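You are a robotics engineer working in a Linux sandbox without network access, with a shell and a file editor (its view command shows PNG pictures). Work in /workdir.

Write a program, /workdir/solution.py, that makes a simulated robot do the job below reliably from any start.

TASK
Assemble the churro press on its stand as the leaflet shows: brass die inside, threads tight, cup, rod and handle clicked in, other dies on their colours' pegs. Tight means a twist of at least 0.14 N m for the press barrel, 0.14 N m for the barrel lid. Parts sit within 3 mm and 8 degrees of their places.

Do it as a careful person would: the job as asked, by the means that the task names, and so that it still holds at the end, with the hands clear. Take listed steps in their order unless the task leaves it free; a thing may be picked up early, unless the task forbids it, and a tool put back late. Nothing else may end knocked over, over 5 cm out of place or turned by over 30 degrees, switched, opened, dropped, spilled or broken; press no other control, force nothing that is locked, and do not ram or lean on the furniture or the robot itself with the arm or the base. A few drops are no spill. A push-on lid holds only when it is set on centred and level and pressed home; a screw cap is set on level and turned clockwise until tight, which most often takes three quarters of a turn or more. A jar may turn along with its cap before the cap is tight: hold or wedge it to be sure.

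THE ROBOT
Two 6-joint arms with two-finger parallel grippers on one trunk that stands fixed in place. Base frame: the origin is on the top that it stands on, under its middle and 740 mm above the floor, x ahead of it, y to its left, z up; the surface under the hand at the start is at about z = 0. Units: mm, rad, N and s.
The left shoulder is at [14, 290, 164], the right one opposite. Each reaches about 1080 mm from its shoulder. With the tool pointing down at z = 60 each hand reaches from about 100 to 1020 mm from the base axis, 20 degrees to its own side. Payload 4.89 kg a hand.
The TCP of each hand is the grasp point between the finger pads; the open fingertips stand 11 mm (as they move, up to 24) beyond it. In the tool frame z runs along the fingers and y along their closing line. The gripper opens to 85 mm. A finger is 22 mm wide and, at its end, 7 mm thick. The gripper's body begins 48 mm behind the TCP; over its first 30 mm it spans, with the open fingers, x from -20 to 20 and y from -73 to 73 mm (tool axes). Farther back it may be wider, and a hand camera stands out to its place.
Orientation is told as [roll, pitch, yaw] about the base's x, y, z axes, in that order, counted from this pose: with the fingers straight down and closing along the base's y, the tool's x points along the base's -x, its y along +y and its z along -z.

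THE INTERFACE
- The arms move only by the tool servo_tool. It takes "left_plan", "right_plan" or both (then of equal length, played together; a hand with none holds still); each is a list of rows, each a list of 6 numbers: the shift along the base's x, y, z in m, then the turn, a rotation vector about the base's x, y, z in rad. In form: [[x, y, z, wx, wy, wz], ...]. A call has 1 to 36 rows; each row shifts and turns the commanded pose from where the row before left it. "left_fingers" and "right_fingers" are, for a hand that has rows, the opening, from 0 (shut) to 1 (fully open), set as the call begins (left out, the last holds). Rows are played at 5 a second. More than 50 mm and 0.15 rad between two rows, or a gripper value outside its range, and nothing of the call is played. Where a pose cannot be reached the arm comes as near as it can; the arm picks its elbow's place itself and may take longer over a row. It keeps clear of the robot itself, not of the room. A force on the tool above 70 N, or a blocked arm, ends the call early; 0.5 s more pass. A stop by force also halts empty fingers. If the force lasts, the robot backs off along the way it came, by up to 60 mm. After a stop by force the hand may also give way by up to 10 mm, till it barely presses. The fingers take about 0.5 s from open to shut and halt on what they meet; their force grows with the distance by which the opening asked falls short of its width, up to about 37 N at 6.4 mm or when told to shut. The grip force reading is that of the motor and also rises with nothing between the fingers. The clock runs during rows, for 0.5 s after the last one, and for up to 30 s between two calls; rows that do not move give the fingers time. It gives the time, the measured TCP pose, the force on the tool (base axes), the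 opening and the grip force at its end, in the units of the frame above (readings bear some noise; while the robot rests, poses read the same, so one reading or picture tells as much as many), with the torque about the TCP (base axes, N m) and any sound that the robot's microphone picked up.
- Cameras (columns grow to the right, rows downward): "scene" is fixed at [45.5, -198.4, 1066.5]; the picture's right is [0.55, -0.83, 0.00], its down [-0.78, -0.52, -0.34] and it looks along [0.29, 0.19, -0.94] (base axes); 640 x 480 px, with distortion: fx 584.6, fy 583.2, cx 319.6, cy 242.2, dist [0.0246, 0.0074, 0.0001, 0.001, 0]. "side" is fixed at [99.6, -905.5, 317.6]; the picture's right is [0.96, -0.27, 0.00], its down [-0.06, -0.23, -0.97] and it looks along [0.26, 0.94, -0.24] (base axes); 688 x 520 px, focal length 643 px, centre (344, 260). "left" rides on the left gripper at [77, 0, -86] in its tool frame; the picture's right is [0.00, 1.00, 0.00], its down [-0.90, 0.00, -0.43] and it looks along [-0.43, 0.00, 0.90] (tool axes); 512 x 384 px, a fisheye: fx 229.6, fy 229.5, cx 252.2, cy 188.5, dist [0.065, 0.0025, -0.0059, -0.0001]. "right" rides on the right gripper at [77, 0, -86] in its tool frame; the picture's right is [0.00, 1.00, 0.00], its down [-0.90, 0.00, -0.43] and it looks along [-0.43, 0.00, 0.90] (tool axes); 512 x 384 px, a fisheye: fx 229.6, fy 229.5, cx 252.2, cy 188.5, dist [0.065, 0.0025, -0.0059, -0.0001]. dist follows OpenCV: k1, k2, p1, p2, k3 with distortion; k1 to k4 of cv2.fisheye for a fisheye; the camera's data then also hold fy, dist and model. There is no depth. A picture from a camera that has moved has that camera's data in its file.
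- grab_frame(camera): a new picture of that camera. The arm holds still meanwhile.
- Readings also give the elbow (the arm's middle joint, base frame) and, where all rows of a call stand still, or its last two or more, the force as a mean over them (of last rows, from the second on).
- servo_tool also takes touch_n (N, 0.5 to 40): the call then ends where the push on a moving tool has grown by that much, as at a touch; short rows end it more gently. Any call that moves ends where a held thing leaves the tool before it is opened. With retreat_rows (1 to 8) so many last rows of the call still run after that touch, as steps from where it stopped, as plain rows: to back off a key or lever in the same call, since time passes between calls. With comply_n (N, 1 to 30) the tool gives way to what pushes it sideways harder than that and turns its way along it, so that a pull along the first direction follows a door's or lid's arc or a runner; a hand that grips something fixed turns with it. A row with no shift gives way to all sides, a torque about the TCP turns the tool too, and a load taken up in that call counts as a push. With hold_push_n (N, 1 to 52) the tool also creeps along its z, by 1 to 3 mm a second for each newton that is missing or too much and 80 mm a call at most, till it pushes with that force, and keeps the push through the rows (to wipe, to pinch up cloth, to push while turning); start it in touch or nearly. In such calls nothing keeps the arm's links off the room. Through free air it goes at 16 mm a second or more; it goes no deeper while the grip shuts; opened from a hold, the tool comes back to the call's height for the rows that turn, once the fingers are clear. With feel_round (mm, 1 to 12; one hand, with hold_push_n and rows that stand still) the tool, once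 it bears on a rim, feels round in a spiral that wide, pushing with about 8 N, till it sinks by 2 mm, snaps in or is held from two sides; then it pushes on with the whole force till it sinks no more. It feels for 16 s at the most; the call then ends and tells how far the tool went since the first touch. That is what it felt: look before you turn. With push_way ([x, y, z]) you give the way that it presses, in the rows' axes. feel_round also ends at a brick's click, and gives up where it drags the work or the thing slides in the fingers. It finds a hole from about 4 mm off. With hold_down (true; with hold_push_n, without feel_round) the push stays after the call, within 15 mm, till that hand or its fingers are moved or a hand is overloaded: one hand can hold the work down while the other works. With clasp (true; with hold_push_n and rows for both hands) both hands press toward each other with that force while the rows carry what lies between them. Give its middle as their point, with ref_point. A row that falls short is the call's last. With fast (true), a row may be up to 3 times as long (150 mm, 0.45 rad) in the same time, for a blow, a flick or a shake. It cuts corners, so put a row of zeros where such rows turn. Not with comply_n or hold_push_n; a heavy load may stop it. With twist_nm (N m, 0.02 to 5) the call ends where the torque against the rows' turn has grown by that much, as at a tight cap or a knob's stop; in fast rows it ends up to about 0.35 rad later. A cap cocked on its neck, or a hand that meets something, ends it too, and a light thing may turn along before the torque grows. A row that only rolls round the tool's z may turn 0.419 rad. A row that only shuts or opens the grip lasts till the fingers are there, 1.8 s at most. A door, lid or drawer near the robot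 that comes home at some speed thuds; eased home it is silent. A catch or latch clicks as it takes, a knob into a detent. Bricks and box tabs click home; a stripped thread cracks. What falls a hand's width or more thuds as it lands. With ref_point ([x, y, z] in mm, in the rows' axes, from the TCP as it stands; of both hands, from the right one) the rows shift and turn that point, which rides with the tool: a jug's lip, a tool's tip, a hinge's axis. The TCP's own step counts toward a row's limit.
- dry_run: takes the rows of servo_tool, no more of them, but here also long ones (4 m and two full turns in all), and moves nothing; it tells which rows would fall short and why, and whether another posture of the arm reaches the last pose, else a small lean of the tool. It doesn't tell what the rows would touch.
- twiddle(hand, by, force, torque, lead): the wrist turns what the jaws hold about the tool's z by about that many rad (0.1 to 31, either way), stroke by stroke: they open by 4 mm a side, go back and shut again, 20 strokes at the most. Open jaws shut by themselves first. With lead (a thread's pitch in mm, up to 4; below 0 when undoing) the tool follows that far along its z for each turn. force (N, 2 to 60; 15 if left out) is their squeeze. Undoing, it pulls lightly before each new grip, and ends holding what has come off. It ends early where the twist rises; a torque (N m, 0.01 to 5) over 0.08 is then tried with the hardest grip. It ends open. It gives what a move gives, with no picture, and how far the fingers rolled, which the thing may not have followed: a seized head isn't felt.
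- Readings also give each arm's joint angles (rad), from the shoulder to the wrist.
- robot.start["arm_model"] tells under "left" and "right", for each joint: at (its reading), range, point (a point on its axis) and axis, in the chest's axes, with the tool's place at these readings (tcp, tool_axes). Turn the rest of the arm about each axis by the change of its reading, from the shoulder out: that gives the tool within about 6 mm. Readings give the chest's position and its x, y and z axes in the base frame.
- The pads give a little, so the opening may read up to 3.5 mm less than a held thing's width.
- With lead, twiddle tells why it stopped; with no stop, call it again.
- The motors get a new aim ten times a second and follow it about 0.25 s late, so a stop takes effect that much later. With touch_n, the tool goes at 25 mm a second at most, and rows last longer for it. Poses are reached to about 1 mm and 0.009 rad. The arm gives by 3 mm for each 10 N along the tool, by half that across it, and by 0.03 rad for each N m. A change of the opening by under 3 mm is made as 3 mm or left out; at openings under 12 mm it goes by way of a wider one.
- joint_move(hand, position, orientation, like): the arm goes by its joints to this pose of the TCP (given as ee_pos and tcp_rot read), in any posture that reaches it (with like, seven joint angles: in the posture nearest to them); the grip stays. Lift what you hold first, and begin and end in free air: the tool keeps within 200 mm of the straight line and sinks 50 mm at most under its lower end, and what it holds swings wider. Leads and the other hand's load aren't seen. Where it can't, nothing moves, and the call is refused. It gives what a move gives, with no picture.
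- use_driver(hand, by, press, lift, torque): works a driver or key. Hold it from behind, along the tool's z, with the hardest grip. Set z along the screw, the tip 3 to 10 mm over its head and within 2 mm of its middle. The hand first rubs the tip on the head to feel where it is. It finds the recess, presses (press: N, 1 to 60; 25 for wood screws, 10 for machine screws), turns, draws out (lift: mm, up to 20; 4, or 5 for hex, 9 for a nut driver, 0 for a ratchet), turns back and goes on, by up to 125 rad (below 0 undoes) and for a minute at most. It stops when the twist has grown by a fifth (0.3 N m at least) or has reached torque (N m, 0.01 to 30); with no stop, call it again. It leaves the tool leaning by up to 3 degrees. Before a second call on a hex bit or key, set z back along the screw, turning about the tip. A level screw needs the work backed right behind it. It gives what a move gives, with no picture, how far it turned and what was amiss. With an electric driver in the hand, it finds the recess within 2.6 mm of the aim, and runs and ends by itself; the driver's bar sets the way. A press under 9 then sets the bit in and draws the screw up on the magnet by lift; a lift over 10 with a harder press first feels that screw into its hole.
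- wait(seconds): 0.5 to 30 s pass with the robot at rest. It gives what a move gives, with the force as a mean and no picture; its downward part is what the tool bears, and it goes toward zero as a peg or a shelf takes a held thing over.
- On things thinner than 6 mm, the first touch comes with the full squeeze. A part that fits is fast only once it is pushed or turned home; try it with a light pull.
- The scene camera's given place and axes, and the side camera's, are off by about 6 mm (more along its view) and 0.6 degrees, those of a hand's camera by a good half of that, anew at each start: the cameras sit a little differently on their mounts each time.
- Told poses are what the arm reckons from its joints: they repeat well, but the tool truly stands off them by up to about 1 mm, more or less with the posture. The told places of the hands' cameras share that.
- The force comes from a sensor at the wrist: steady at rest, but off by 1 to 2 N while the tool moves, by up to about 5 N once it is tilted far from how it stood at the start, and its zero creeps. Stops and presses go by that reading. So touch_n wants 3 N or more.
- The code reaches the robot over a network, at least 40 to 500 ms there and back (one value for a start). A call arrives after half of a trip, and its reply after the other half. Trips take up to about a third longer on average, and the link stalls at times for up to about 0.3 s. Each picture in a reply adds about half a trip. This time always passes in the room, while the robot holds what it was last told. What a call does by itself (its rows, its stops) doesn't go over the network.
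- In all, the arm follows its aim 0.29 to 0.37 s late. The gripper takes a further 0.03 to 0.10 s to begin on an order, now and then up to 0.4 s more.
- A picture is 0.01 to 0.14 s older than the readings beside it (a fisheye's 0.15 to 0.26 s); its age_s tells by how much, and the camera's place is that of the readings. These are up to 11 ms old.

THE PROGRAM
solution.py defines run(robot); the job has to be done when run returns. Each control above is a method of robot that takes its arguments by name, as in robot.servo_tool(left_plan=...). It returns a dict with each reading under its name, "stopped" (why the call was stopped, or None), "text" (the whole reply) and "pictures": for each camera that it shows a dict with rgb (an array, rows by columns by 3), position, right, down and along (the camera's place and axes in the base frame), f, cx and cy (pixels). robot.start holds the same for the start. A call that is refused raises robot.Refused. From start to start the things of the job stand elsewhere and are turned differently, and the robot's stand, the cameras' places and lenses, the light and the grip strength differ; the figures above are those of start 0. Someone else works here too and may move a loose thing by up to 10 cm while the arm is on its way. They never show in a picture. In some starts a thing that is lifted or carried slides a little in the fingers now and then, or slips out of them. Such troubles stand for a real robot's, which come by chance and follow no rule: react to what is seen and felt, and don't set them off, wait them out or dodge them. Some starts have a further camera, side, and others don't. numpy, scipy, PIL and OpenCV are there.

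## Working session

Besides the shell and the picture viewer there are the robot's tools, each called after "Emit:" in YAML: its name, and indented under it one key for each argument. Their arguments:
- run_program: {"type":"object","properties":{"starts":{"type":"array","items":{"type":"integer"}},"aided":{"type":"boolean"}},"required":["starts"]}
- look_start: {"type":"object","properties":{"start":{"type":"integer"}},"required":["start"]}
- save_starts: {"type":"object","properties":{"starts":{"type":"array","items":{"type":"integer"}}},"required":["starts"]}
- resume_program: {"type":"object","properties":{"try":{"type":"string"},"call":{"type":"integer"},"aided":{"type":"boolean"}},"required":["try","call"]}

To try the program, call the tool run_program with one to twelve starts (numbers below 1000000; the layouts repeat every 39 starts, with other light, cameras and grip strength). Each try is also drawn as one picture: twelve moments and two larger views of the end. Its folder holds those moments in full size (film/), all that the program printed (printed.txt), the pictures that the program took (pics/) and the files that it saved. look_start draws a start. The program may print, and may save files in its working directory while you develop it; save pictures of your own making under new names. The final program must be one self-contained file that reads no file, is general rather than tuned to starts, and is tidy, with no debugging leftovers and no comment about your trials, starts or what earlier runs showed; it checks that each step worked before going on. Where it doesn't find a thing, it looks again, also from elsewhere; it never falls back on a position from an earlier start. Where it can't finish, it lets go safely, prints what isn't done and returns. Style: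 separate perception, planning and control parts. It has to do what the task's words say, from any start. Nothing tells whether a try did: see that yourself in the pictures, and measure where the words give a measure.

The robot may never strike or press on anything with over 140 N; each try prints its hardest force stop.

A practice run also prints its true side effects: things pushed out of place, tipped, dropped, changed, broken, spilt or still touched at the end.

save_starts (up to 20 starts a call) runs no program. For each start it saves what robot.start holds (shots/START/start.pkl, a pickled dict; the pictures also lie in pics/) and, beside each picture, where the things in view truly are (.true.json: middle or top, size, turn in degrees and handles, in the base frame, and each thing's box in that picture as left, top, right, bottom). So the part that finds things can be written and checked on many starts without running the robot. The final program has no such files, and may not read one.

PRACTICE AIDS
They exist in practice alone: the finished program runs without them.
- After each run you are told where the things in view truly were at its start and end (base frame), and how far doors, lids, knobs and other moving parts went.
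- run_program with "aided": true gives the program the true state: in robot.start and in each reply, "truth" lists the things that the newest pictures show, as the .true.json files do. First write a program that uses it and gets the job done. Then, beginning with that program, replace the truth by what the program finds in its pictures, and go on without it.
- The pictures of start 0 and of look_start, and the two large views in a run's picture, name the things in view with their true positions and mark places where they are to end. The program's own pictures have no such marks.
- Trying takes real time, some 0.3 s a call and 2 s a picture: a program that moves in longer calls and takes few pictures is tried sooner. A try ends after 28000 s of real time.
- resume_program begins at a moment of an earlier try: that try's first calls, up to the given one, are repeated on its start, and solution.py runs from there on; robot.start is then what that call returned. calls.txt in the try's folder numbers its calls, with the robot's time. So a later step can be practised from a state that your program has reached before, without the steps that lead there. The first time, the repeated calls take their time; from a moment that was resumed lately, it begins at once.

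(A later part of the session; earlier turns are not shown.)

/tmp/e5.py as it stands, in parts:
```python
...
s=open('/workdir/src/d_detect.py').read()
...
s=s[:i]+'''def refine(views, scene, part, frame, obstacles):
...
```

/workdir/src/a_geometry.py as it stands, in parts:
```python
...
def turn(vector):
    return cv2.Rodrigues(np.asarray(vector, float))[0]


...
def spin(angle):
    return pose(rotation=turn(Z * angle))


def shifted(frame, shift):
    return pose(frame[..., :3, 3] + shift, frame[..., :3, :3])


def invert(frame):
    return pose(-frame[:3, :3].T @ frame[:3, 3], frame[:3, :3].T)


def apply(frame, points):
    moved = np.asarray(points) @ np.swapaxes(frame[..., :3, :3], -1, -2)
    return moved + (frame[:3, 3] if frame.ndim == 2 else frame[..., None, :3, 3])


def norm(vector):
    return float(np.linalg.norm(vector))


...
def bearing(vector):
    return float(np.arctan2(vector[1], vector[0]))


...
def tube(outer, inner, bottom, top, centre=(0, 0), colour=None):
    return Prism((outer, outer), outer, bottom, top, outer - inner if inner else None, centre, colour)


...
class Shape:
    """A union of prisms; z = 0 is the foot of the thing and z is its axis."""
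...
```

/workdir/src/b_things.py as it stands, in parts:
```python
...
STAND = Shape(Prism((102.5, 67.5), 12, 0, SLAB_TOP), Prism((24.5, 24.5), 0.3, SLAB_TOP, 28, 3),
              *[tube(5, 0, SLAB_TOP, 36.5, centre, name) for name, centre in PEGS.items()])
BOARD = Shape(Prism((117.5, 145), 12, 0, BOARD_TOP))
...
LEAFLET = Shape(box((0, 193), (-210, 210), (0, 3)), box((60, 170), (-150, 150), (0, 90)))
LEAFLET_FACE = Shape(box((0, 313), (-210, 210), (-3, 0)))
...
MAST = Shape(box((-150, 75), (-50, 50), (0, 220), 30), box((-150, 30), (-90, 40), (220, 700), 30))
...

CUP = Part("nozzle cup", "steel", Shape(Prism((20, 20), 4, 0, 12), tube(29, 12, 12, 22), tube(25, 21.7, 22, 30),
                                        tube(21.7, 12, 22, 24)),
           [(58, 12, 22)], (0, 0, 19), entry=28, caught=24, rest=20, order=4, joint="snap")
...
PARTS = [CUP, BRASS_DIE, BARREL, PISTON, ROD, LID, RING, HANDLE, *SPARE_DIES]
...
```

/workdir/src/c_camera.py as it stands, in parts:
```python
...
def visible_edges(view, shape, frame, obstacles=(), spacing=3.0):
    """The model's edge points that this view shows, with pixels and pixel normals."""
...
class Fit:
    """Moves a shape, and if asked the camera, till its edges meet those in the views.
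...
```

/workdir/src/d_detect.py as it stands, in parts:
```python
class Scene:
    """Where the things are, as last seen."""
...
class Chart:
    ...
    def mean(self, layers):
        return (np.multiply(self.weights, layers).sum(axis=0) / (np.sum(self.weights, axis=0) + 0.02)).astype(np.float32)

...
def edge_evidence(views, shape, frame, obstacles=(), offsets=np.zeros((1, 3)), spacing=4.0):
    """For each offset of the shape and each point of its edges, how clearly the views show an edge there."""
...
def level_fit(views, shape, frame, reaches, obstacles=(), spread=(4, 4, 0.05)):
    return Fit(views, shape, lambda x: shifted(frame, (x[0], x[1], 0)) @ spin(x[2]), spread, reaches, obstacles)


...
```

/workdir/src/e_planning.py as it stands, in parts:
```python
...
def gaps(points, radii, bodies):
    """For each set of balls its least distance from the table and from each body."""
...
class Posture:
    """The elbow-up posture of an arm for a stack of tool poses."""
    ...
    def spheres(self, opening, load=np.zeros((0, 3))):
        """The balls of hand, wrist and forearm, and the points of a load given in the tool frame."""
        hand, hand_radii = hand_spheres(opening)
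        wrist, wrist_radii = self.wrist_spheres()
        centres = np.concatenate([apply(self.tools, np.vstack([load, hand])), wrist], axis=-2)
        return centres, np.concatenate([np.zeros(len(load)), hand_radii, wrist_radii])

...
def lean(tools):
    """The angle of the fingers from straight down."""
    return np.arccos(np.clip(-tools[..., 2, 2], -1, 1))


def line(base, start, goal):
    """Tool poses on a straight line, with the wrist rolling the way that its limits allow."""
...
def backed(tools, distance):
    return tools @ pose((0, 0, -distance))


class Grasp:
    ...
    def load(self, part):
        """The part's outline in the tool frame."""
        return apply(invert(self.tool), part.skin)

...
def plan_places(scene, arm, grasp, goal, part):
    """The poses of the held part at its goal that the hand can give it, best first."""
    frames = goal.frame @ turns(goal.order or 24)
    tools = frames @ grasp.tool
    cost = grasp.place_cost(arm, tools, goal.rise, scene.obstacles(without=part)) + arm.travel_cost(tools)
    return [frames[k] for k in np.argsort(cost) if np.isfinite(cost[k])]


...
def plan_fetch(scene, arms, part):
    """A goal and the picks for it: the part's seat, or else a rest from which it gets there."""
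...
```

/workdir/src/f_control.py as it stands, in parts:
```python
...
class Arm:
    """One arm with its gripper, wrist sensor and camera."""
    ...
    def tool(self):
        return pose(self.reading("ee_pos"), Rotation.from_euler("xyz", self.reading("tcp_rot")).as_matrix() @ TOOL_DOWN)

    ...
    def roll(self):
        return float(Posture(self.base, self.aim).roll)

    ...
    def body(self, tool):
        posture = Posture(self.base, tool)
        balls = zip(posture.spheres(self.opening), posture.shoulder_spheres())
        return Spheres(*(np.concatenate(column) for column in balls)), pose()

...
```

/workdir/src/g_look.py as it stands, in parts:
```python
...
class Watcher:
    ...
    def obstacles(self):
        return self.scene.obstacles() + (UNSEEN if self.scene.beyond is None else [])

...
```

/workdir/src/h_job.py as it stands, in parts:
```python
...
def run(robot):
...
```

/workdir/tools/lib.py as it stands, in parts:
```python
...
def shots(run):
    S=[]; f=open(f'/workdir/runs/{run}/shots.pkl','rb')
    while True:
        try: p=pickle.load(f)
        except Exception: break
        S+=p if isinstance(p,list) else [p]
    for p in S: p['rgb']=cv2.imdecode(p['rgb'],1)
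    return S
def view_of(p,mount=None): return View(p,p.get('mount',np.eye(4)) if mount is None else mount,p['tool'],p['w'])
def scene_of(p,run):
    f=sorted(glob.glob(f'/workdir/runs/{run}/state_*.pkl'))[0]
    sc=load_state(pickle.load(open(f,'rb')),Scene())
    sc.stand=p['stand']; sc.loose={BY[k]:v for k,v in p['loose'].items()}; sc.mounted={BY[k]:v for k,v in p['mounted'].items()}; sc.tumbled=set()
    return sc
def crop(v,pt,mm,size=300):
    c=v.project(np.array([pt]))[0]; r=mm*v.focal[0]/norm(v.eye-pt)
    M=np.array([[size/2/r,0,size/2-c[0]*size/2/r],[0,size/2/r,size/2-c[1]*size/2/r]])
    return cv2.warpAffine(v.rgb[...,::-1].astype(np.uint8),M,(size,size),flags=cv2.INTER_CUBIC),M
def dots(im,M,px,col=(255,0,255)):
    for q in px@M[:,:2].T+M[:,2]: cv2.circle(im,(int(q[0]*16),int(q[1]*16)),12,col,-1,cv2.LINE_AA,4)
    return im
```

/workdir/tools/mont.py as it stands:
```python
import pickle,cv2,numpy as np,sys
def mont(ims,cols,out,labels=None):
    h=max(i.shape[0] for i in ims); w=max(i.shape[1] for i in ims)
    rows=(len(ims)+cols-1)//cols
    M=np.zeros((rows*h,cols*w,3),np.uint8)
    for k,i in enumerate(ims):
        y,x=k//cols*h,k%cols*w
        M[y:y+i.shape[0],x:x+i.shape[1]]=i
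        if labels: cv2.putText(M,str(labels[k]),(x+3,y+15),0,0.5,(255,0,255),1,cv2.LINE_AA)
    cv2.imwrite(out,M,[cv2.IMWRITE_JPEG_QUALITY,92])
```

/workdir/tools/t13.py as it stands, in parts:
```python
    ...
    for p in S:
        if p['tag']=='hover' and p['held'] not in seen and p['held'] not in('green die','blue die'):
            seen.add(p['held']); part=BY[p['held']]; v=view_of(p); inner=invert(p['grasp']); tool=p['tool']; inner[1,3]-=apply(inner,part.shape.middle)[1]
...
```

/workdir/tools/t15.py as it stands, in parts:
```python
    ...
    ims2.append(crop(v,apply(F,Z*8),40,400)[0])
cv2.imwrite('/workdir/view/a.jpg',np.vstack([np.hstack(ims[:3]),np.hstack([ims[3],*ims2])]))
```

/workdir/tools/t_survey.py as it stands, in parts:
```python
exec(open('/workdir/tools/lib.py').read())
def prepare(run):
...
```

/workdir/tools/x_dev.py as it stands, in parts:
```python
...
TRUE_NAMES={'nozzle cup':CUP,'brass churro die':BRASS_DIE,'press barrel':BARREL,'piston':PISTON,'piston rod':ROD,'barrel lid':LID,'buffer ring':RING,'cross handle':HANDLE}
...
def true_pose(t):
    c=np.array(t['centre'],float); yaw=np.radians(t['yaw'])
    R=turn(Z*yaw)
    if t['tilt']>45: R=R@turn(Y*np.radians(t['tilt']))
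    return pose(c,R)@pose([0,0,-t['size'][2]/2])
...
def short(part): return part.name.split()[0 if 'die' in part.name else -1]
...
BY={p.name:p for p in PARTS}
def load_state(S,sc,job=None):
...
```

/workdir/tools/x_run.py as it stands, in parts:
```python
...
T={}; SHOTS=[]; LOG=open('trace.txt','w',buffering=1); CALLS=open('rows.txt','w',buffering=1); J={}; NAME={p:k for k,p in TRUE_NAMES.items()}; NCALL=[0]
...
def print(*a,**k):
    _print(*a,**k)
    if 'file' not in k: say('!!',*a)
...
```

```bash
cd /workdir; cat > tools/fake.py <<'E'
exec(open('/workdir/tools/lib.py').read())
class FakeLink:
    def __init__(s,start=0):
        s.readings=dict(pickle.load(open(f'/workdir/shots/{start}/start.pkl','rb'))); s.sounds=[]
class FJ: pass
def fake(run,part,start=None):
    start=int(run.split('start')[1])%39 if start is None else start
    j=FJ(); j.link=FakeLink(start if start<29 else 0); j.arms=[Arm(j.link,'left'),Arm(j.link,'right')]; j.arms[0].other,j.arms[1].other=j.arms[::-1]
    S=pickle.load(open(f'/workdir/runs/{run}/state_{part}.pkl','rb'))
    sc=load_state(S,Scene())
    for a,m,aim in zip(j.arms,S['mounts'],S['aims']): a.mount=m; a.aim=aim
    j.scene=sc; j.T=S['T']
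    return j
def names(bodies): return ['table']+[{id(STAND):'stand',id(BOARD):'board',id(MAST):'mast',id(LEAFLET):'leaflet',id(LEAFLET_FACE):'face',**{id(p.shape):p.name for p in PARTS}}.get(id(s),type(s).__name__) for s,f in bodies]
def report(arm,tool,opening,bodies,load=np.zeros((0,3))):
    P=Posture(arm.base,tool[None]); g=gaps(*P.spheres(opening,load),bodies)[0]
    return f"{np.round(tool[:3,3])} z{np.round(tool[:3,2],2)} roll {P.roll[0]:.2f} ease {P.ease[0]:.2f} "+' '.join(f'{n}:{x:.1f}' for n,x in zip(names(bodies),g) if x<29)
E
cat > tools/t20.py <<'E'
exec(open('/workdir/tools/fake.py').read())
j=fake('019_start4','black'); a=j.arms[1]; B=[*j.scene.obstacles(),a.other.body(a.other.aim)]
print(report(a,a.aim,33,B)); print(a.base)
for z in (80,130): print(report(a,shifted(a.aim,Z*z),33,B))
for t in line(a.base,shifted(a.aim,Z*130),a.home)[::4]: print('  ',report(a,t,33,B))
j=fake('019_start3','blue'); sc=j.scene; part=BY['blue die']
goal,picks=plan_fetch(sc,j.arms,part); print(len(picks),goal.frame[:3,3])
for arm,g in picks[:3]:
    B=[*sc.obstacles(without=part),arm.other.body(arm.other.home)]
    print(arm.side,report(arm,shifted(sc.loose[part]@g.tool,Z*30),g.width,B,g.load(part)))
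    for f in plan_places(sc,arm,g,goal,part):
        o=shifted(f@g.tool,Z*goal.rise)
        print('  over',report(arm,o,g.width,B,g.load(part)))
        for k in (45,90,135,180,225): print('     up',report(arm,shifted(o,Z*k),g.width,B,g.load(part)))
        for k in (60,130): print('     back',report(arm,backed(o,k),g.width,B,g.load(part)))
    break
E
python3 tools/t20.py; grep -h heard runs/019_*/trace.txt | awk '{print $4,$5,$6,$7}' | sort | uniq -c
```

```text
[282.   3. 271.] z[ 0.62  0.17 -0.76] roll -0.63 ease 2.35 cross handle:28.2 mast:12.1
[  60.17 -420.08  164.1 ]
[282.   3. 351.] z[ 0.62  0.17 -0.76] roll -0.63 ease 2.35 mast:12.1
[282.   3. 401.] z[ 0.62  0.17 -0.76] roll -0.63 ease 2.35 mast:12.1
   [282.   3. 401.] z[ 0.62  0.17 -0.76] roll -0.63 ease 2.35 mast:12.1
   [295. -34. 394.] z[ 0.56  0.16 -0.81] roll -0.55 ease 1.98 
   [309. -71. 388.] z[ 0.49  0.15 -0.86] roll -0.47 ease 1.66 
   [ 323. -108.  381.] z[ 0.42  0.14 -0.9 ] roll -0.39 ease 1.40 
   [ 337. -145.  375.] z[ 0.35  0.13 -0.93] roll -0.31 ease 1.22 
   [ 350. -182.  368.] z[ 0.27  0.11 -0.96] roll -0.23 ease 1.14 
   [ 364. -219.  361.] z[ 0.19  0.1  -0.98] roll -0.15 ease 1.17 
   [ 378. -256.  355.] z[ 0.12  0.08 -0.99] roll -0.08 ease 1.31 
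   [ 392. -293.  348.] z[ 0.04  0.07 -1.  ] roll 0.00 ease 1.54 
   [ 405. -330.  341.] z[-0.04  0.05 -1.  ] roll 0.08 ease 1.85 
   [ 419. -367.  335.] z[-0.12  0.04 -0.99] roll 0.16 ease 2.22 
   [ 433. -404.  328.] z[-0.2   0.02 -0.98] roll 0.24 ease 2.37 
   [ 447. -441.  322.] z[-0.28  0.   -0.96] roll 0.32 ease 2.27 
11 [148.8   48.09  18.  ]
left [321. 421.  65.] z[-0.09 -0.33 -0.94] roll -2.61 ease 0.91 
  over [145.  54.  79.] z[ 0.17 -0.3  -0.94] roll -0.10 ease 0.56 stand:21.6 press barrel:18.7 barrel lid:26.7 cross handle:2.5 mast:8.4
     up [145.  54. 124.] z[ 0.17 -0.3  -0.94] roll -0.10 ease 0.91 press barrel:18.8 barrel lid:14.4 cross handle:-3.6 mast:8.4
     up [145.  54. 169.] z[ 0.17 -0.3  -0.94] roll -0.10 ease 1.01 press barrel:26.9 barrel lid:22.4 cross handle:-10.7 mast:13.5
     up [145.  54. 214.] z[ 0.17 -0.3  -0.94] roll -0.10 ease 1.01 cross handle:4.2 mast:20.9
     up [145.  54. 259.] z[ 0.17 -0.3  -0.94] roll -0.10 ease 1.01 cross handle:19.8
     up [145.  54. 304.] z[ 0.17 -0.3  -0.94] roll -0.10 ease 1.01 
     back [135.  72. 135.] z[ 0.17 -0.3  -0.94] roll -0.10 ease 0.74 cross handle:17.6 mast:15.3
     back [123.  93. 201.] z[ 0.17 -0.3  -0.94] roll -0.12 ease 0.42 mast:23.5
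      4 pop   
     16 snap   
```

```bash
cd /workdir; cat > tools/t21.py <<'E'
exec(open('/workdir/tools/fake.py').read())
NAME={p:k for k,p in TRUE_NAMES.items()}
rows=[]
for run in sys.argv[1:]:
    S=shots(run); first=pickle.load(open(f'/workdir/runs/{run}/state_cup.pkl','rb'))['stand']
    for p in S:
        if p['tag']!='hover': continue
        part=BY[p['held']]; sc=scene_of(p,run); v=view_of(p); T=p['truth']
        load=p['tool']@invert(p['grasp'])
        seat=apply(true_pose(T['marble stand']),part.seat)
        if norm((load[:3,3]-seat)[:2])>45: continue
        e=np.array(T[NAME[part]]['centre'])-apply(load,part.shape.middle)
        ideal=(seat-e)[:2]
        press=sc.press(); hiding=[(part.shape,load)]; focus=part.seat+Z*(part.rest+6-part.seat[2])
        whole=level_fit([v],press,sc.stand,(6,4,2.5,1.5,1.5),hiding,spread=(3,3,.02))
        loc=Fit([v],press,lambda x:shifted(whole.pose,(*x,0)),(1.5,1.5),(4,2.5,1.5),hiding,focus=focus).pose
        w3=Fit([v],press,lambda x:shifted(first@spin(x[3]),x[:3]),(3,3,3,.02),(6,4,2.5,1.5,1.5),hiding)
        w2=Fit([v],press,lambda x:shifted(first,(*x,0)),(3,3),(6,4,2.5,1.5,1.5),hiding)
        R=turn(Z*bearing(p['tool'][:3,1]))[:2,:2]
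        out=[(apply(F,part.seat)[:2]-ideal)@R for F in (first,whole.pose,loc,w3.pose,w2.pose)]
        rows.append(out)
        print(run[-7:],f"{short(part):7s}",p['side'][0],f"lean {np.degrees(lean(p['tool'])):3.0f} sup {whole.support:.2f} e{np.round(e[:2]@R,1)}",*[f"[{o[0]:5.1f}{o[1]:5.1f}]" for o in out],np.round(w3.x[2],1))
r=np.array(rows); print('first whole local w3 w2 (y,x)',np.sqrt((r**2).mean(0)).round(2).tolist(),'max',np.linalg.norm(r,axis=2).max(0))
E
python3 tools/t21.py 019_start0 019_start1 019_start3 019_start4
```

```text
_start0 cup     l lean   0 sup 0.66 e[-0.9  0.2] [ -0.7 -0.6] [ -0.6 -0.4] [ -0.0 -1.3] [ -0.6 -0.4] [ -0.6 -0.4] -0.0
_start0 brass   l lean   0 sup 0.74 e[-0.1 -0.5] [  0.1  0.2] [ -0.3  0.1] [ -0.3  0.5] [ -0.3  0.1] [ -0.3  0.1] -0.2
_start0 barrel  r lean  49 sup 0.62 e[0.  0.1] [ -0.6 -0.3] [ -0.6  0.1] [ -0.5  0.3] [ -0.6  0.1] [ -0.6  0.3] 0.0
_start0 piston  r lean   0 sup 0.75 e[-0.7  0.9] [ -0.2  0.4] [ -0.5 -0.0] [ -0.4  0.2] [ -0.5 -0.0] [ -0.4  0.0] 0.0
_start0 rod     r lean   0 sup 0.76 e[ 0.5 -1.4] [ -0.3 -1.4] [ -0.2 -0.4] [ -0.7 -0.5] [ -0.2 -0.3] [ -0.3 -0.5] 0.3
_start0 lid     r lean   0 sup 0.74 e[0.2 0.9] [  0.6  0.2] [  0.2 -0.0] [  0.7  0.1] [  0.2  0.0] [  0.4  0.0] 0.6
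_start0 ring    r lean  10 sup 0.73 e[-0.  -0.1] [  0.8 -0.0] [  0.7 -0.5] [  1.2 -0.2] [  0.7 -0.5] [  0.8 -0.5] -0.0
_start0 handle  r lean   1 sup 0.68 e[0.2 0.2] [  0.4 -0.6] [ -0.0 -0.8] [  1.0 -0.7] [ -0.0 -0.8] [  0.2 -0.8] -0.0
_start0 black   l lean  20 sup 0.67 e[ 0.  -0.8] [  0.1 -1.7] [  0.6 -1.8] [ -0.2 -1.7] [  0.6 -1.9] [  0.5 -1.7] -0.1
_start0 blue    l lean  30 sup 0.68 e[ 1.  -0.4] [  0.2 -0.6] [  0.0 -1.2] [  0.1 -1.1] [  0.1 -0.5] [  0.0 -1.2] 0.6
_start0 green   l lean  20 sup 0.69 e[-0.6  0. ] [  0.2  0.3] [ -0.5  0.0] [ -0.3 -1.0] [ -0.5  0.2] [ -0.5  0.0] 0.2
_start0 red     l lean  21 sup 0.67 e[0.2 0.1] [ -0.5  0.0] [ -0.1 -0.0] [ -0.1 -0.0] [ -0.1 -0.1] [ -0.1 -0.3] -0.0
_start1 cup     l lean   0 sup 0.75 e[-0.  -0.3] [  0.3 -0.1] [  0.4 -0.4] [  0.5 -0.8] [  0.4 -0.4] [  0.3 -0.4] -0.0
_start1 brass   l lean   0 sup 0.78 e[-0.2 -1.2] [ -0.5 -1.4] [ -0.3 -1.6] [ -0.4 -1.2] [ -0.3 -1.6] [ -0.3 -1.6] -0.0
_start1 barrel  r lean  50 sup 0.57 e[-0.2  0.9] [ -0.5  0.7] [ -0.4  0.1] [ -0.3  0.3] [ -0.4  0.2] [ -0.4  0.1] 0.1
_start1 piston  r lean   1 sup 0.73 e[-0.1 -0.4] [ -0.2  0.4] [ -0.5  0.1] [ -0.6  0.0] [ -0.5  0.1] [ -0.5  0.1] -0.2
_start1 rod     r lean   1 sup 0.67 e[ 0.6 -0.3] [  0.3 -1.0] [  0.2 -0.4] [  0.5 -0.4] [  0.2 -0.4] [  0.2 -0.4] 0.1
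_start1 lid     r lean   9 sup 0.70 e[-0.5 -0.4] [ -0.4  0.4] [ -0.4 -0.2] [ -0.1 -0.0] [ -0.4 -0.3] [ -0.4 -0.2] -0.4
_start1 ring    r lean  10 sup 0.73 e[ 0.1 -0.5] [  0.1 -0.9] [  0.1 -0.6] [ -0.1 -0.4] [  0.1 -0.6] [  0.1 -0.6] 0.1
_start1 handle  r lean  10 sup 0.69 e[ 0.3 -0.6] [  0.4 -1.0] [  0.3 -0.6] [  0.3  0.8] [  0.3 -0.6] [  0.3 -0.6] -0.1
_start1 black   l lean  20 sup 0.66 e[-0.6 -0.1] [ -0.9  0.7] [ -1.3  0.1] [ -2.2  0.2] [ -1.4 -0.1] [ -1.4  0.2] -0.4
_start1 blue    l lean  21 sup 0.71 e[-0.3 -0. ] [ -0.2  0.5] [ -0.6  0.7] [ -0.6  0.7] [ -0.7  0.5] [ -0.6  0.5] -0.2
_start1 green   l lean  20 sup 0.65 e[0.2 0.3] [ -0.5  0.2] [ -0.3 -0.1] [  0.3 -0.7] [ -0.3  0.0] [ -0.3 -0.1] 0.2
_start1 red     l lean  20 sup 0.61 e[ 0.7 -0.2] [  0.8 -0.7] [  0.6 -0.8] [  0.4 -0.9] [  0.6 -0.5] [  0.6 -0.7] 0.4
_start3 cup     l lean   1 sup 0.68 e[-0.3 -1.2] [ -0.3 -1.2] [ -0.1 -1.1] [ -0.2 -1.6] [ -0.1 -1.1] [ -0.1 -1.1] -0.1
_start3 brass   l lean   1 sup 0.73 e[-0.1 -0.5] [ -0.1 -0.5] [ -0.2 -0.6] [ -0.3 -0.4] [ -0.2 -0.6] [ -0.2 -0.6] 0.1
_start3 barrel  r lean  50 sup 0.59 e[ 0.7 -0.9] [  0.7 -1.0] [ -0.1 -1.6] [  0.1 -1.5] [  0.1 -1.4] [ -0.1 -1.6] 0.5
_start3 piston  r lean   0 sup 0.78 e[ 0. -0.] [  0.1  0.0] [  0.3 -0.3] [  0.3 -0.0] [  0.3 -0.3] [  0.3 -0.3] 0.3
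_start3 rod     r lean   0 sup 0.73 e[ 0.4 -0.8] [  0.4 -0.9] [ -0.2 -0.8] [ -0.3 -0.9] [ -0.2 -0.7] [ -0.2 -0.8] 0.7
_start3 lid     r lean   0 sup 0.79 e[0.1 1.2] [  0.1  1.3] [ -0.1  0.9] [ -0.5  1.0] [ -0.1  0.9] [ -0.1  0.9] 0.5
_start3 ring    r lean   0 sup 0.79 e[-0.2  0.4] [ -0.2  0.4] [ -0.6 -0.0] [ -0.9  0.2] [ -0.6  0.0] [ -0.5  0.1] 0.5
_start3 handle  r lean  10 sup 0.73 e[ 0.6 -0.6] [  0.6 -0.6] [  0.7 -0.8] [  1.0 -1.1] [  0.9 -0.7] [  0.8 -0.7] 1.0
_start3 black   l lean  20 sup 0.57 e[-0.1 -0.6] [ -0.5 -1.2] [ -0.9 -2.0] [ -1.1 -3.1] [ -0.9 -1.2] [ -0.9 -1.9] 0.3
_start3 green   l lean  20 sup 0.51 e[-0.  0.] [ -0.4  0.7] [ -1.2 -0.3] [ -0.9 -1.6] [ -1.1  0.5] [ -1.2 -0.3] 0.5
_start3 red     l lean  21 sup 0.62 e[-0.3 -1.2] [ -0.5 -1.9] [  0.2 -1.4] [  0.0 -1.4] [  0.2 -1.0] [  0.2 -1.5] 0.5
_start4 cup     l lean   0 sup 0.62 e[-0.5  0.2] [ -0.5 -0.4] [ -0.6 -1.3] [ -1.1 -1.5] [ -0.4 -1.1] [ -0.7 -1.3] 0.6
_start4 brass   l lean   0 sup 0.72 e[-0.1  0.4] [ -0.5  0.9] [ -0.4  1.0] [ -0.3  1.0] [ -0.5  1.0] [ -0.3  1.0] 0.6
_start4 barrel  r lean  60 sup 0.52 e[-0.3  0.1] [ -1.0  0.3] [  0.1  0.9] [  0.1  1.1] [  0.1  0.3] [  0.2  0.1] -0.5
_start4 piston  r lean   0 sup 0.77 e[-0.2 -0.3] [  0.2 -0.2] [ -0.8  1.1] [ -0.9  1.1] [ -0.8  1.1] [ -0.8  1.1] -0.0
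_start4 rod     r lean   1 sup 0.80 e[-0.6  0.6] [ -0.8  0.3] [ -0.2 -0.9] [ -0.3 -0.7] [ -0.2 -0.9] [ -0.2 -0.9] 0.0
_start4 lid     r lean   1 sup 0.79 e[-0.7 -0.8] [ -0.3 -0.8] [ -0.8  0.8] [ -0.3  0.8] [ -0.8  0.8] [ -0.7  0.9] -0.1
_start4 ring    r lean   0 sup 0.81 e[-0.3 -0.2] [ -0.4 -0.6] [  0.7 -0.5] [  0.5 -0.5] [  0.7 -0.5] [  0.7 -0.5] 0.3
_start4 handle  r lean  40 sup 0.75 e[-0.6 -1. ] [ -0.3 -1.2] [  0.0  0.2] [  1.2  1.4] [ -0.1 -0.0] [ -0.0  0.2] -0.3
first whole local w3 w2 (y,x) [[0.48, 0.81], [0.51, 0.83], [0.66, 1.01], [0.51, 0.73], [0.52, 0.81]] max [2.   2.18 3.23 1.98 2.07]
```

```bash
cd /workdir; cat > tools/t22.py <<'E'
exec(open('/workdir/tools/fake.py').read())
ims=[]
for run in sys.argv[1:]:
    S=shots(run)
    for i,p in enumerate(S):
        if p['held']=='nozzle cup' and p['tag'] in('pick',):
            v=view_of(p); load=p['tool']@invert(p['grasp']); t=p['truth']['nozzle cup']
            foot, flange = Shape(CUP.shape.prisms[0]), [(Shape(tube(28, 0, 12.5, 22)), load)]
            angles = np.radians(np.arange(0, 90, 1.5))
            ev = ndimage.gaussian_filter1d([(edge_evidence([v], foot, load @ spin(a), flange, spacing=1.0) - 0.15).sum() for a in angles],1,mode='wrap')
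            ta=(np.radians(t['yaw'])-bearing(load[:3,0]))%(np.pi/2)
            print(run,'true',np.degrees(ta).round(),'rel tool',(np.degrees(np.radians(t['yaw'])-bearing(p['tool'][:3,0]))%90).round(),'found',np.degrees(angles[ev.argmax()]),ev[::3].round(0))
            im,M=crop(v,apply(load,Z*10),45,400); ims.append(im.copy())
            dots(im,M,visible_edges(v,foot,load@spin(ta),flange)[1],(0,255,0)); dots(im,M,visible_edges(v,foot,load@spin(angles[ev.argmax()]),flange)[1]); ims.append(im)
cv2.imwrite('view/a.jpg',np.vstack([np.hstack(ims[0::2]),np.hstack(ims[1::2])]))
E
python3 tools/t22.py 019_start0 019_start1 019_start3 019_start4
```

```text
019_start0 true 90.0 rel tool 90.0 found 0.0 [ 8. -0. -4. -2. -3. -3. -4. -4. -5. -5. -4. -4. -3. -3. -3. -3. -3. -4. -3.  3.]
019_start1 true 85.0 rel tool 25.0 found 85.5 [ 1. -2. -3. -3. -3. -3. -3. -2. -2. -2. -2. -1. -1. -1. -2. -2. -3. -3.  2.  9.]
019_start3 true 56.0 rel tool 56.0 found 88.5 [-1. -1. -2. -2. -2. -2. -3. -3. -3. -3. -3. -3. -3. -2. -3. -2. -2. -2. -2. -1.]
019_start4 true 88.0 rel tool 88.0 found 87.0 [-0. -2. -2. -2. -2. -2. -2. -2. -3. -2. -2. -3. -2. -2. -2. -2. -2. -2. -2.  1.]
```

View /workdir/view/a.jpg

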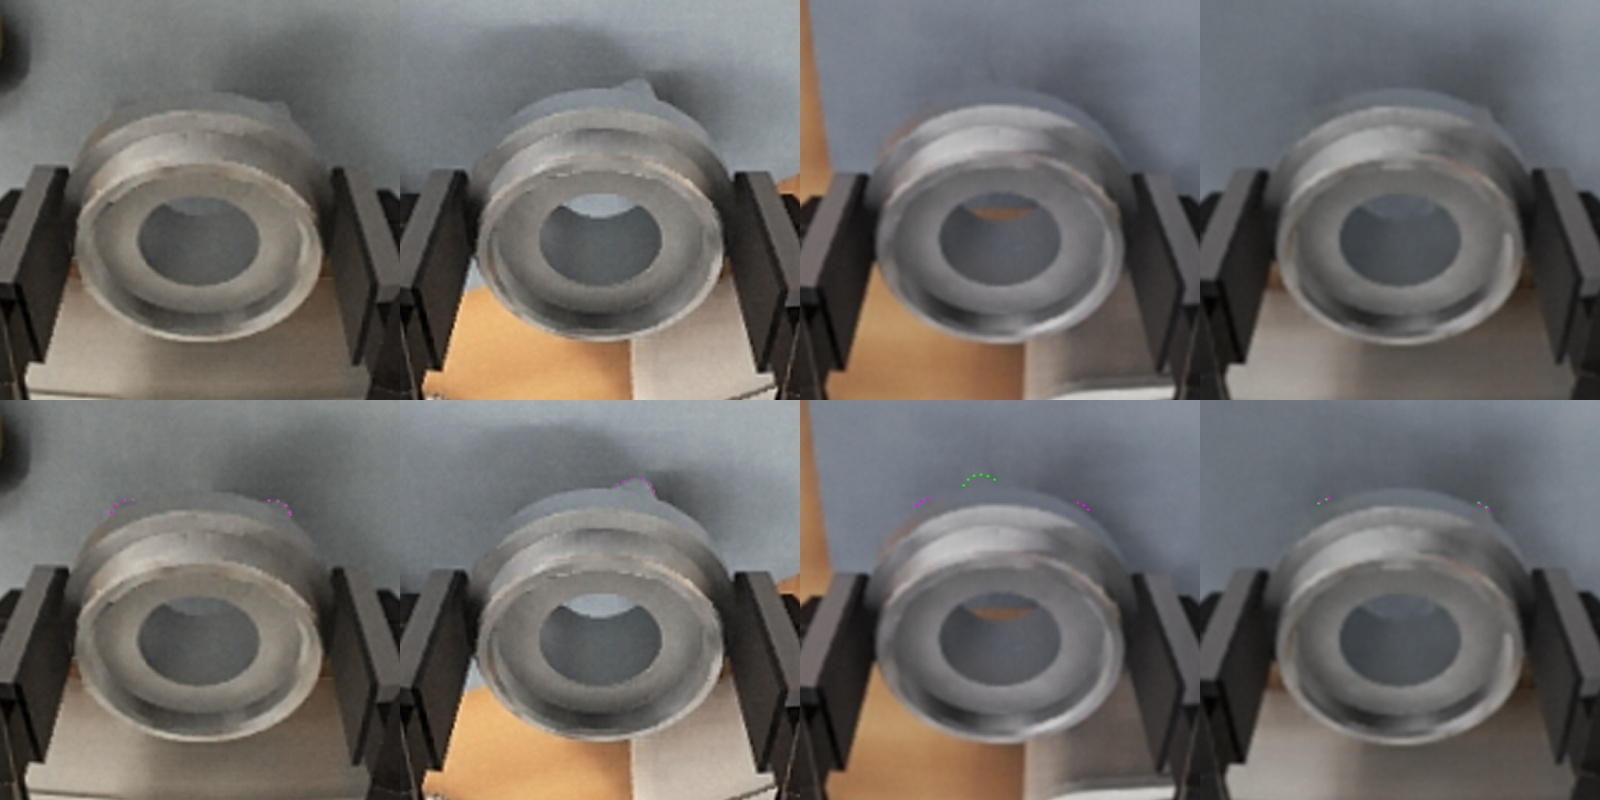

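```bash
cd /workdir; sed -i "s/in('pick',)/in('hover',)/" tools/t22.py; python3 tools/t22.py 019_start0 019_start1 019_start3 019_start4; sed -n '/^8[3-9] /,/^106 /p' runs/019_start0/rows.txt | cut -c1-230
```

```text
019_start0 true 90.0 rel tool 90.0 found 0.0 [17.  5. -2. -1. -3. -5. -5. -4. -2.  1.  0. -1. -1. -1.  0.  2. -3. -5. -5.  7.]
019_start1 true 90.0 rel tool 25.0 found 0.0 [11.  2. -3. -4. -4. -2.  0.  1.  2.  2.  1.  1.  0.  3.  4.  2. -0. -1. -0.  6.]
019_start3 true 57.0 rel tool 56.0 found 36.0 [-1. -1. -2. -1. -1.  1.  3.  4.  5.  3. -1. -4.  1.  5. -1. -2. -1. -3. -3. -2.]
019_start4 true 0.0 rel tool 87.0 found 0.0 [ 6.  1. -3. -3. -1. -0. -0. -0.  0.  1.  1.  2.  2.  4.  4.  2. -0. -2. -2. -0.]
83 136.5 l 2  [229.1, 86.3, 64.7] [-0.001, 0.002, -0.176] F [-0.6, 0.3, -1.4] T [-0.02, -0.06, 0.03] w 58.1   
84 137.6 l 2  [229.1, 86.4, 64.7] [-0.001, 0.002, -0.176] F [-0.5, 0.2, -1.6] T [0.0, -0.05, 0.03] w 58.1   
85 139.1 l 10 {'touch_n': 4.0} [228.6, 86.7, 58.6] [-0.001, 0.002, -0.176] F [-0.9, 1.3, -1.1] T [-0.15, 0.05, 0.02] w 58.1 stopped in row 5 (left hand): the force on the tool changed by as much as was asked; the c  
86 140.8 l 7 {'touch_n': 3.0} [229.4, 85.8, 59.2] [-0.001, 0.002, -0.176] F [-0.5, 0.7, -1.9] T [-0.08, -0.06, 0.04] w 58.1 stopped in row 6 (left hand): the force on the tool changed by as much as was asked; the c  
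87 142.7 l 7 {'touch_n': 3.0} [227.3, 86.9, 56.7] [-0.001, 0.002, -0.176] F [0.2, 0.6, -0.5] T [-0.06, 0.06, 0.01] w 58.1 stopped in row 7 (left hand): the force on the tool changed by as much as was asked; the c  
88 143.7 l 7 {'touch_n': 4.0} [227.0, 87.0, 56.5] [-0.001, 0.002, -0.176] F [-0.8, 1.1, -1.6] T [-0.14, -0.08, 0.03] w 58.1 stopped in row 2 (left hand): the force on the tool changed by as much as was asked; the c  
89 145.3 l 7 {'touch_n': 3.0} [229.1, 85.5, 56.7] [-0.001, 0.002, -0.176] F [0.2, 0.1, -0.7] T [0.02, 0.08, 0.01] w 58.1 stopped in row 5 (left hand): the force on the tool changed by as much as was asked; the c  
90 147.0 l 7 {'touch_n': 3.0} [228.7, 86.6, 57.7] [-0.003, 0.002, -0.176] F [-0.4, -0.7, -2.1] T [-0.04, -0.03, 0.03] w 58.1 stopped in row 5 (left hand): the force on the tool changed by as much as was asked; the c  
91 149.0 l 7 {'touch_n': 3.0} [228.2, 86.6, 55.6] [-0.001, 0.002, -0.176] F [-0.6, 1.0, 0.0] T [-0.09, -0.02, -0.02] w 58.1 stopped in row 7 (left hand): the force on the tool changed by as much as was asked; the c  
92 150.0 l 6 {'touch_n': 4.0} [228.2, 86.7, 55.3] [-0.001, 0.002, -0.176] F [-0.6, 1.0, -0.4] T [-0.1, -0.06, 0.0] w 58.1 stopped in row 2 (left hand): the force on the tool changed by as much as was asked; the c  
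93 151.4 l 7 {'touch_n': 3.0} [227.8, 87.0, 58.7] [-0.003, 0.002, -0.176] F [-0.7, -0.4, -0.9] T [-0.03, -0.07, 0.01] w 58.1 stopped in row 4 (left hand): the force on the tool changed by as much as was asked; the c  
94 153.1 l 11 {'hold_push_n': 4, 'push_way': [0, 0, -1], 'twist_nm': 0.15} [228.2, 86.4, 56.0] [-0.01, 0.007, -0.232] F [-0.3, -0.1, -0.7] T [-0.08, 0.04, 0.05] w 58.1 stopped in row 4 (left hand): the torque grew by the amount as
95 155.1 l 21 {'hold_push_n': 4, 'push_way': [0, 0, -1], 'twist_nm': 0.15} [227.8, 86.7, 54.5] [-0.012, 0.007, -0.132] F [-0.3, 0.7, 0.6] T [-0.06, -0.03, -0.01] w 58.1 stopped in row 7 (left hand): the torque grew by the amount a
96 156.4 l 3  [227.7, 86.6, 55.0] [-0.012, 0.007, -0.132] F [-0.3, 0.5, -0.8] T [-0.04, -0.03, 0.02] w 58.1   
97 157.4 l 28 {'hold_push_n': 4, 'push_way': [0, 0, -1], 'twist_nm': 0.15} [227.7, 86.6, 54.6] [-0.012, 0.007, -0.129] F [-0.5, -0.5, -0.9] T [0.03, -0.04, 0.02] w 58.1 stopped in row 3 (left hand): the torque grew by the amount a
98 159.6 l 36 {'hold_push_n': 4, 'push_way': [0, 0, -1], 'twist_nm': 0.15} [227.4, 86.6, 54.3] [-0.011, 0.007, -0.222] F [0.1, 1.2, 0.3] T [-0.09, 0.06, 0.0] w 58.1 stopped in row 7 (left hand): the torque grew by the amount asked
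99 160.9 l 3  [227.3, 86.8, 54.8] [-0.011, 0.007, -0.222] F [-0.3, 1.0, -0.6] T [-0.11, -0.01, 0.02] w 58.1   
100 162.7 l 36 {'hold_push_n': 4, 'push_way': [0, 0, -1], 'twist_nm': 0.15} [227.0, 86.8, 54.2] [-0.01, 0.007, -0.133] F [-0.5, 0.8, 0.0] T [-0.11, -0.04, 0.02] w 58.1 stopped in row 7 (left hand): the torque grew by the amount as
101 164.2 l 7 {'touch_n': 3.0} [229.9, 86.0, 56.3] [-0.009, 0.007, -0.134] F [0.1, 2.2, -1.5] T [-0.19, -0.02, 0.0] w 58.1 stopped in row 5 (left hand): the force on the tool changed by as much as was asked; the c  
102 166.0 l 7 {'touch_n': 3.0} [230.0, 86.2, 54.6] [-0.01, 0.007, -0.134] F [-0.3, 0.8, -0.5] T [-0.1, 0.0, 0.01] w 58.1 stopped in row 6 (left hand): the force on the tool changed by as much as was asked; the c  
103 167.5 l 7 {'touch_n': 3.0} [226.9, 86.4, 56.7] [-0.01, 0.007, -0.134] F [0.0, 0.6, -1.7] T [0.0, 0.04, -0.01] w 58.1 stopped in row 4 (left hand): the force on the tool changed by as much as was asked; the c  
104 169.4 l 7 {'touch_n': 3.0} [226.8, 86.9, 54.4] [-0.01, 0.007, -0.134] F [0.2, -0.1, -1.4] T [-0.09, 0.04, 0.01] w 58.1 stopped in row 7 (left hand): the force on the tool changed by as much as was asked; the c  
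105 170.6 l 6 {'touch_n': 4.0} [226.7, 86.8, 53.3] [-0.009, 0.009, -0.134] F [0.3, 0.5, 0.7] T [-0.05, 0.05, 0.01] w 58.1 stopped in row 3 (left hand): the force on the tool changed by as much as was asked; the c  
106 172.1 l 3 {'left_fingers': 0.788235294117647} [226.7, 86.8, 53.3] [-0.009, 0.009, -0.134] F [0.0, 0.8, 0.6] T [-0.09, 0.02, 0.03] w 67.2   
```

View /workdir/view/a.jpg

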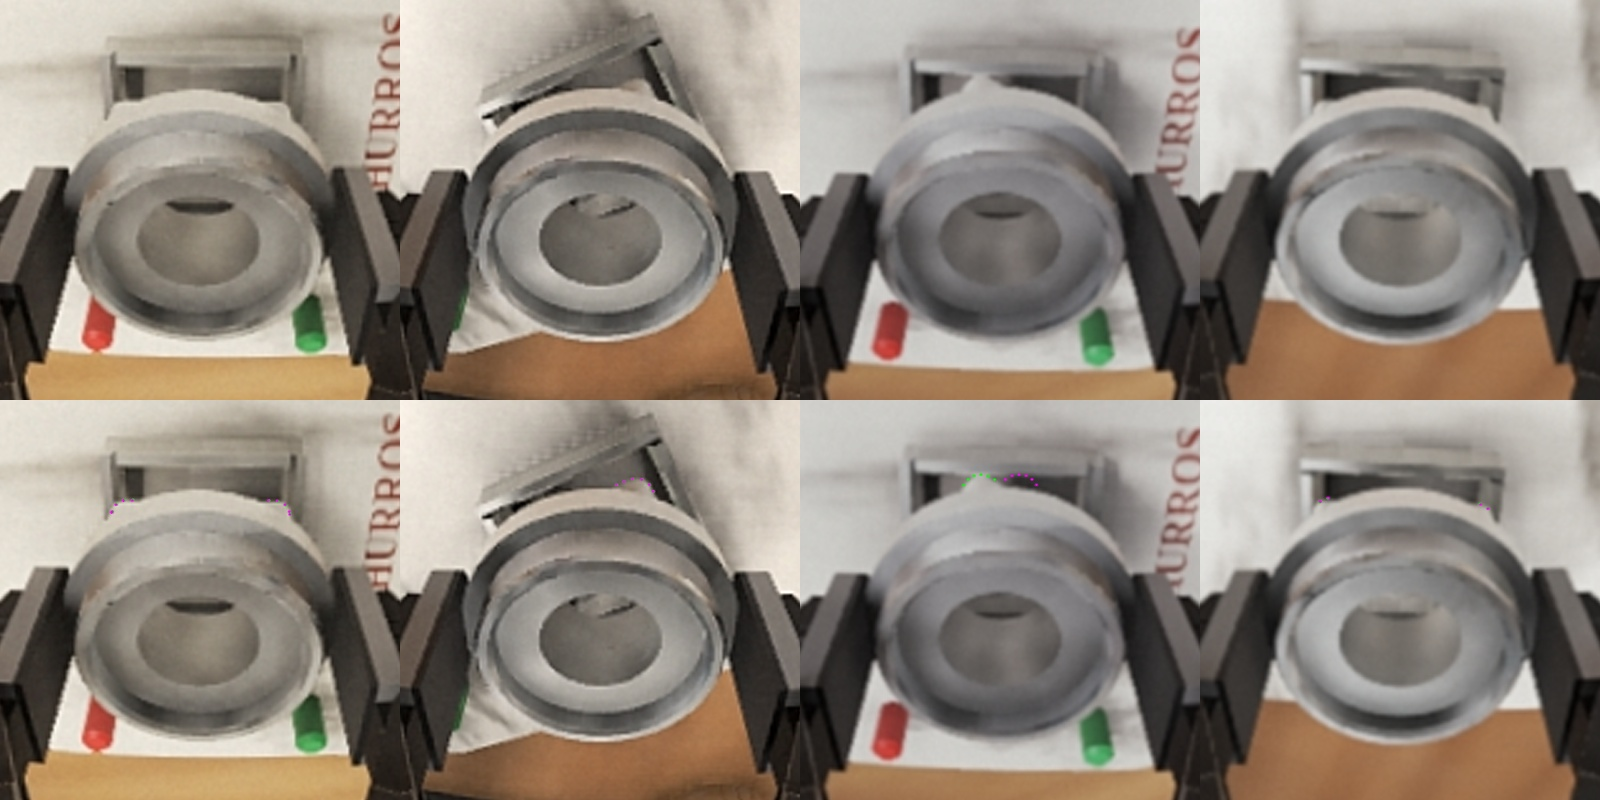

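```bash
cd /workdir; cat > solution.py <<'E'
import numpy as np
def run(robot):
    def show(t,r): print(t,r['left_ee_pos'],r['left_tcp_rot'],r['left_contact_force'],r['left_wrist_torque'],(r.get('stopped') or '')[:80],r.get('heard') or '')
    show('s',robot.start)
    for push,c in ((5,2),(5,1),(8,1),(8,1)):
        r=robot.servo_tool(left_plan=[[0.0]*6]*8,hold_push_n=push,push_way=[0,0,-1],comply_n=c); show((push,c),r)
E
```

```text
(no output)
```

Emit:
resume_program:
  try: "019_start0"
  call: 85

```text
start 0: the program ran to its end; ended at 148 s after 4 calls; force stops 0; side effects: cp cup is still touched; picture: runs/020_start0/film.png
truly, at the start (base frame, mm): marble stand middle [227.0, 86.0, 19.0], turned 170.0 degrees; red churro die middle [109.0, 231.0, 7.0], turned 157.0 degrees; green churro die middle [309.0, 210.0, 13.0], turned 81.0 degrees; blue churro die middle [264.0, 408.0, 15.0], turned -167.0 degrees; black churro die middle [325.0, 345.0, 15.0], turned -90.0 degrees; brass churro die middle [399.0, 280.0, 15.0], turned 47.0 degrees; piston middle [319.0, -332.0, 21.0], turned -38.0 degrees; buffer ring middle [306.0, -418.0, 16.0], turned -173.0 degrees; nozzle cup middle [425.0, 355.0, 23.0], turned -90.0 degrees; press barrel middle [471.0, -321.0, 35.0], turned -29.0 degrees; piston rod middle [442.0, -395.0, 76.0], turned -93.0 degrees; barrel lid middle [370.0, -223.0, 17.0], turned -81.0 degrees; cross handle middle [256.0, -206.0, 19.0], turned 26.0 degrees; churro press leaflet middle [620.0, 20.0, 133.0], turned -90.0 degrees; churro press board middle [352.0, -315.0, 10.0], turned -93.0 degrees; yellow t-shirt middle [608.0, 435.0, 36.0], its own corners (two of the hem, then the upper outer ends) [[529.0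, 430.0, 5.0], [601.0, 439.0, 5.0], [657.0, 336.0, 5.0], [553.0, 511.0, 5.0]], the middle of its top edge [692.0, 413.0, 9.0], 20% lying open
truly, at the end (base frame, mm): marble stand middle [227.0, 86.0, 19.0], turned 170.0 degrees; red churro die middle [109.0, 231.0, 7.0], turned 157.0 degrees; green churro die middle [309.0, 210.0, 13.0], turned 81.0 degrees; blue churro die middle [264.0, 408.0, 15.0], turned -167.0 degrees; black churro die middle [325.0, 345.0, 15.0], turned -90.0 degrees; brass churro die middle [399.0, 280.0, 15.0], turned 47.0 degrees; piston middle [319.0, -332.0, 21.0], turned -38.0 degrees; buffer ring middle [306.0, -418.0, 16.0], turned -173.0 degrees; nozzle cup middle [227.0, 86.0, 35.0], turned -100.0 degrees; press barrel middle [471.0, -321.0, 35.0], turned -29.0 degrees; piston rod middle [442.0, -395.0, 76.0], turned -93.0 degrees; barrel lid middle [370.0, -223.0, 17.0], turned -81.0 degrees; cross handle middle [256.0, -206.0, 19.0], turned 26.0 degrees; churro press board middle [325.0, 335.0, 4.0], turned -90.0 degrees; churro press board middle [352.0, -315.0, 10.0], turned -93.0 degrees; churro press leaflet middle [620.0, 20.0, 133.0], turned -90.0 degrees
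s [228.7, 86.8, 58.7] [-0.002, 0.002, -0.176] [-0.9, 1.3, -1.1] [-0.15, 0.05, 0.02] stopped in row 5 (left hand): the force on the tool changed by as much as was as 
(5, 2) [227.5, 86.7, 57.0] [0.005, 0.0, -0.178] [-2.6, 2.0, 2.7] [-0.18, -0.07, 0.01]  
(5, 1) [226.3, 86.6, 51.7] [0.01, 0.009, -0.178] [-1.3, 0.8, 0.2] [-0.2, 0.02, 0.04]  
(8, 1) [227.4, 86.3, 49.6] [0.014, 0.01, -0.178] [0.2, 0.2, 7.4] [-0.17, 0.12, 0.03]  
(8, 1) [226.9, 86.3, 49.7] [0.016, 0.01, -0.178] [0.8, 0.6, 4.9] [-0.16, 0.05, 0.06]
```

Emit:
resume_program:
  try: "019_start4"
  call: 92

```text
start 4: the program ran to its end; ended at 164 s after 4 calls; force stops 0; side effects: cp cup is still touched; picture: runs/021_start4/film.png
truly, at the start (base frame, mm): marble stand middle [336.0, 18.0, 19.0], turned -164.0 degrees; red churro die middle [120.0, 184.0, 7.0], turned 0.0 degrees; green churro die middle [369.0, 210.0, 15.0], turned -8.0 degrees; blue churro die middle [217.0, 355.0, 15.0], turned 112.0 degrees; black churro die middle [299.0, 383.0, 15.0], turned -13.0 degrees; brass churro die middle [442.0, 156.0, 14.0], turned 179.0 degrees; piston middle [342.0, -489.0, 19.0], turned -174.0 degrees; buffer ring middle [433.0, -479.0, 16.0], turned 155.0 degrees; nozzle cup middle [429.0, 299.0, 23.0], turned -92.0 degrees; press barrel middle [463.0, -241.0, 32.0], turned 7.0 degrees; piston rod middle [420.0, -440.0, 76.0], turned -90.0 degrees; barrel lid middle [319.0, -284.0, 17.0], turned -27.0 degrees; cross handle middle [275.0, -419.0, 19.0], turned -91.0 degrees; churro press leaflet middle [635.0, -20.0, 133.0], turned -90.0 degrees; yellow t-shirt middle [613.0, 378.0, 36.0], its own corners (two of the hem, then the upper outer ends) [[534.0, 374.0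, 5.0], [606.0, 382.0, 5.0], [661.0, 278.0, 5.0], [560.0, 455.0, 5.0]], the middle of its top edge [697.0, 354.0, 9.0], 20% lying open
truly, at the end (base frame, mm): marble stand middle [336.0, 18.0, 19.0], turned -164.0 degrees; red churro die middle [120.0, 184.0, 7.0], turned 0.0 degrees; green churro die middle [369.0, 210.0, 15.0], turned -8.0 degrees; blue churro die middle [217.0, 355.0, 15.0], turned 112.0 degrees; black churro die middle [299.0, 383.0, 15.0], turned -13.0 degrees; brass churro die middle [442.0, 156.0, 14.0], turned 179.0 degrees; piston middle [342.0, -489.0, 19.0], turned -174.0 degrees; buffer ring middle [433.0, -479.0, 16.0], turned 155.0 degrees; nozzle cup middle [336.0, 18.0, 35.0], turned -164.0 degrees; press barrel middle [463.0, -241.0, 32.0], turned 7.0 degrees; piston rod middle [420.0, -440.0, 76.0], turned -90.0 degrees; barrel lid middle [319.0, -284.0, 17.0], turned -27.0 degrees; cross handle middle [275.0, -419.0, 19.0], turned -91.0 degrees; churro press board middle [328.0, 283.0, 4.0], turned -92.0 degrees; churro press leaflet middle [635.0, -20.0, 133.0], turned -90.0 degrees; churro press board middle [325.0, -365.0, 10.0], turned -90.0 degrees
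s [336.3, 17.9, 57.7] [0.005, -0.004, -1.244] [0.2, 1.2, -0.6] [0.03, 0.02, 0.0] stopped in row 3 (left hand): the force on the tool changed by as much as was as 
(5, 2) [335.7, 18.7, 55.5] [0.005, -0.005, -1.244] [0.3, -0.5, -0.9] [0.09, 0.02, 0.0]  
(5, 1) [335.8, 18.2, 51.3] [0.005, -0.004, -1.244] [-0.1, -0.6, 2.9] [0.13, 0.02, 0.0]  
(8, 1) [335.9, 18.1, 50.6] [0.005, -0.005, -1.244] [-0.3, -0.9, 7.5] [0.08, 0.01, 0.02]  
(8, 1) [336.0, 18.1, 50.6] [0.005, -0.005, -1.244] [-0.2, -0.9, 7.3] [0.1, 0.01, 0.01]
```

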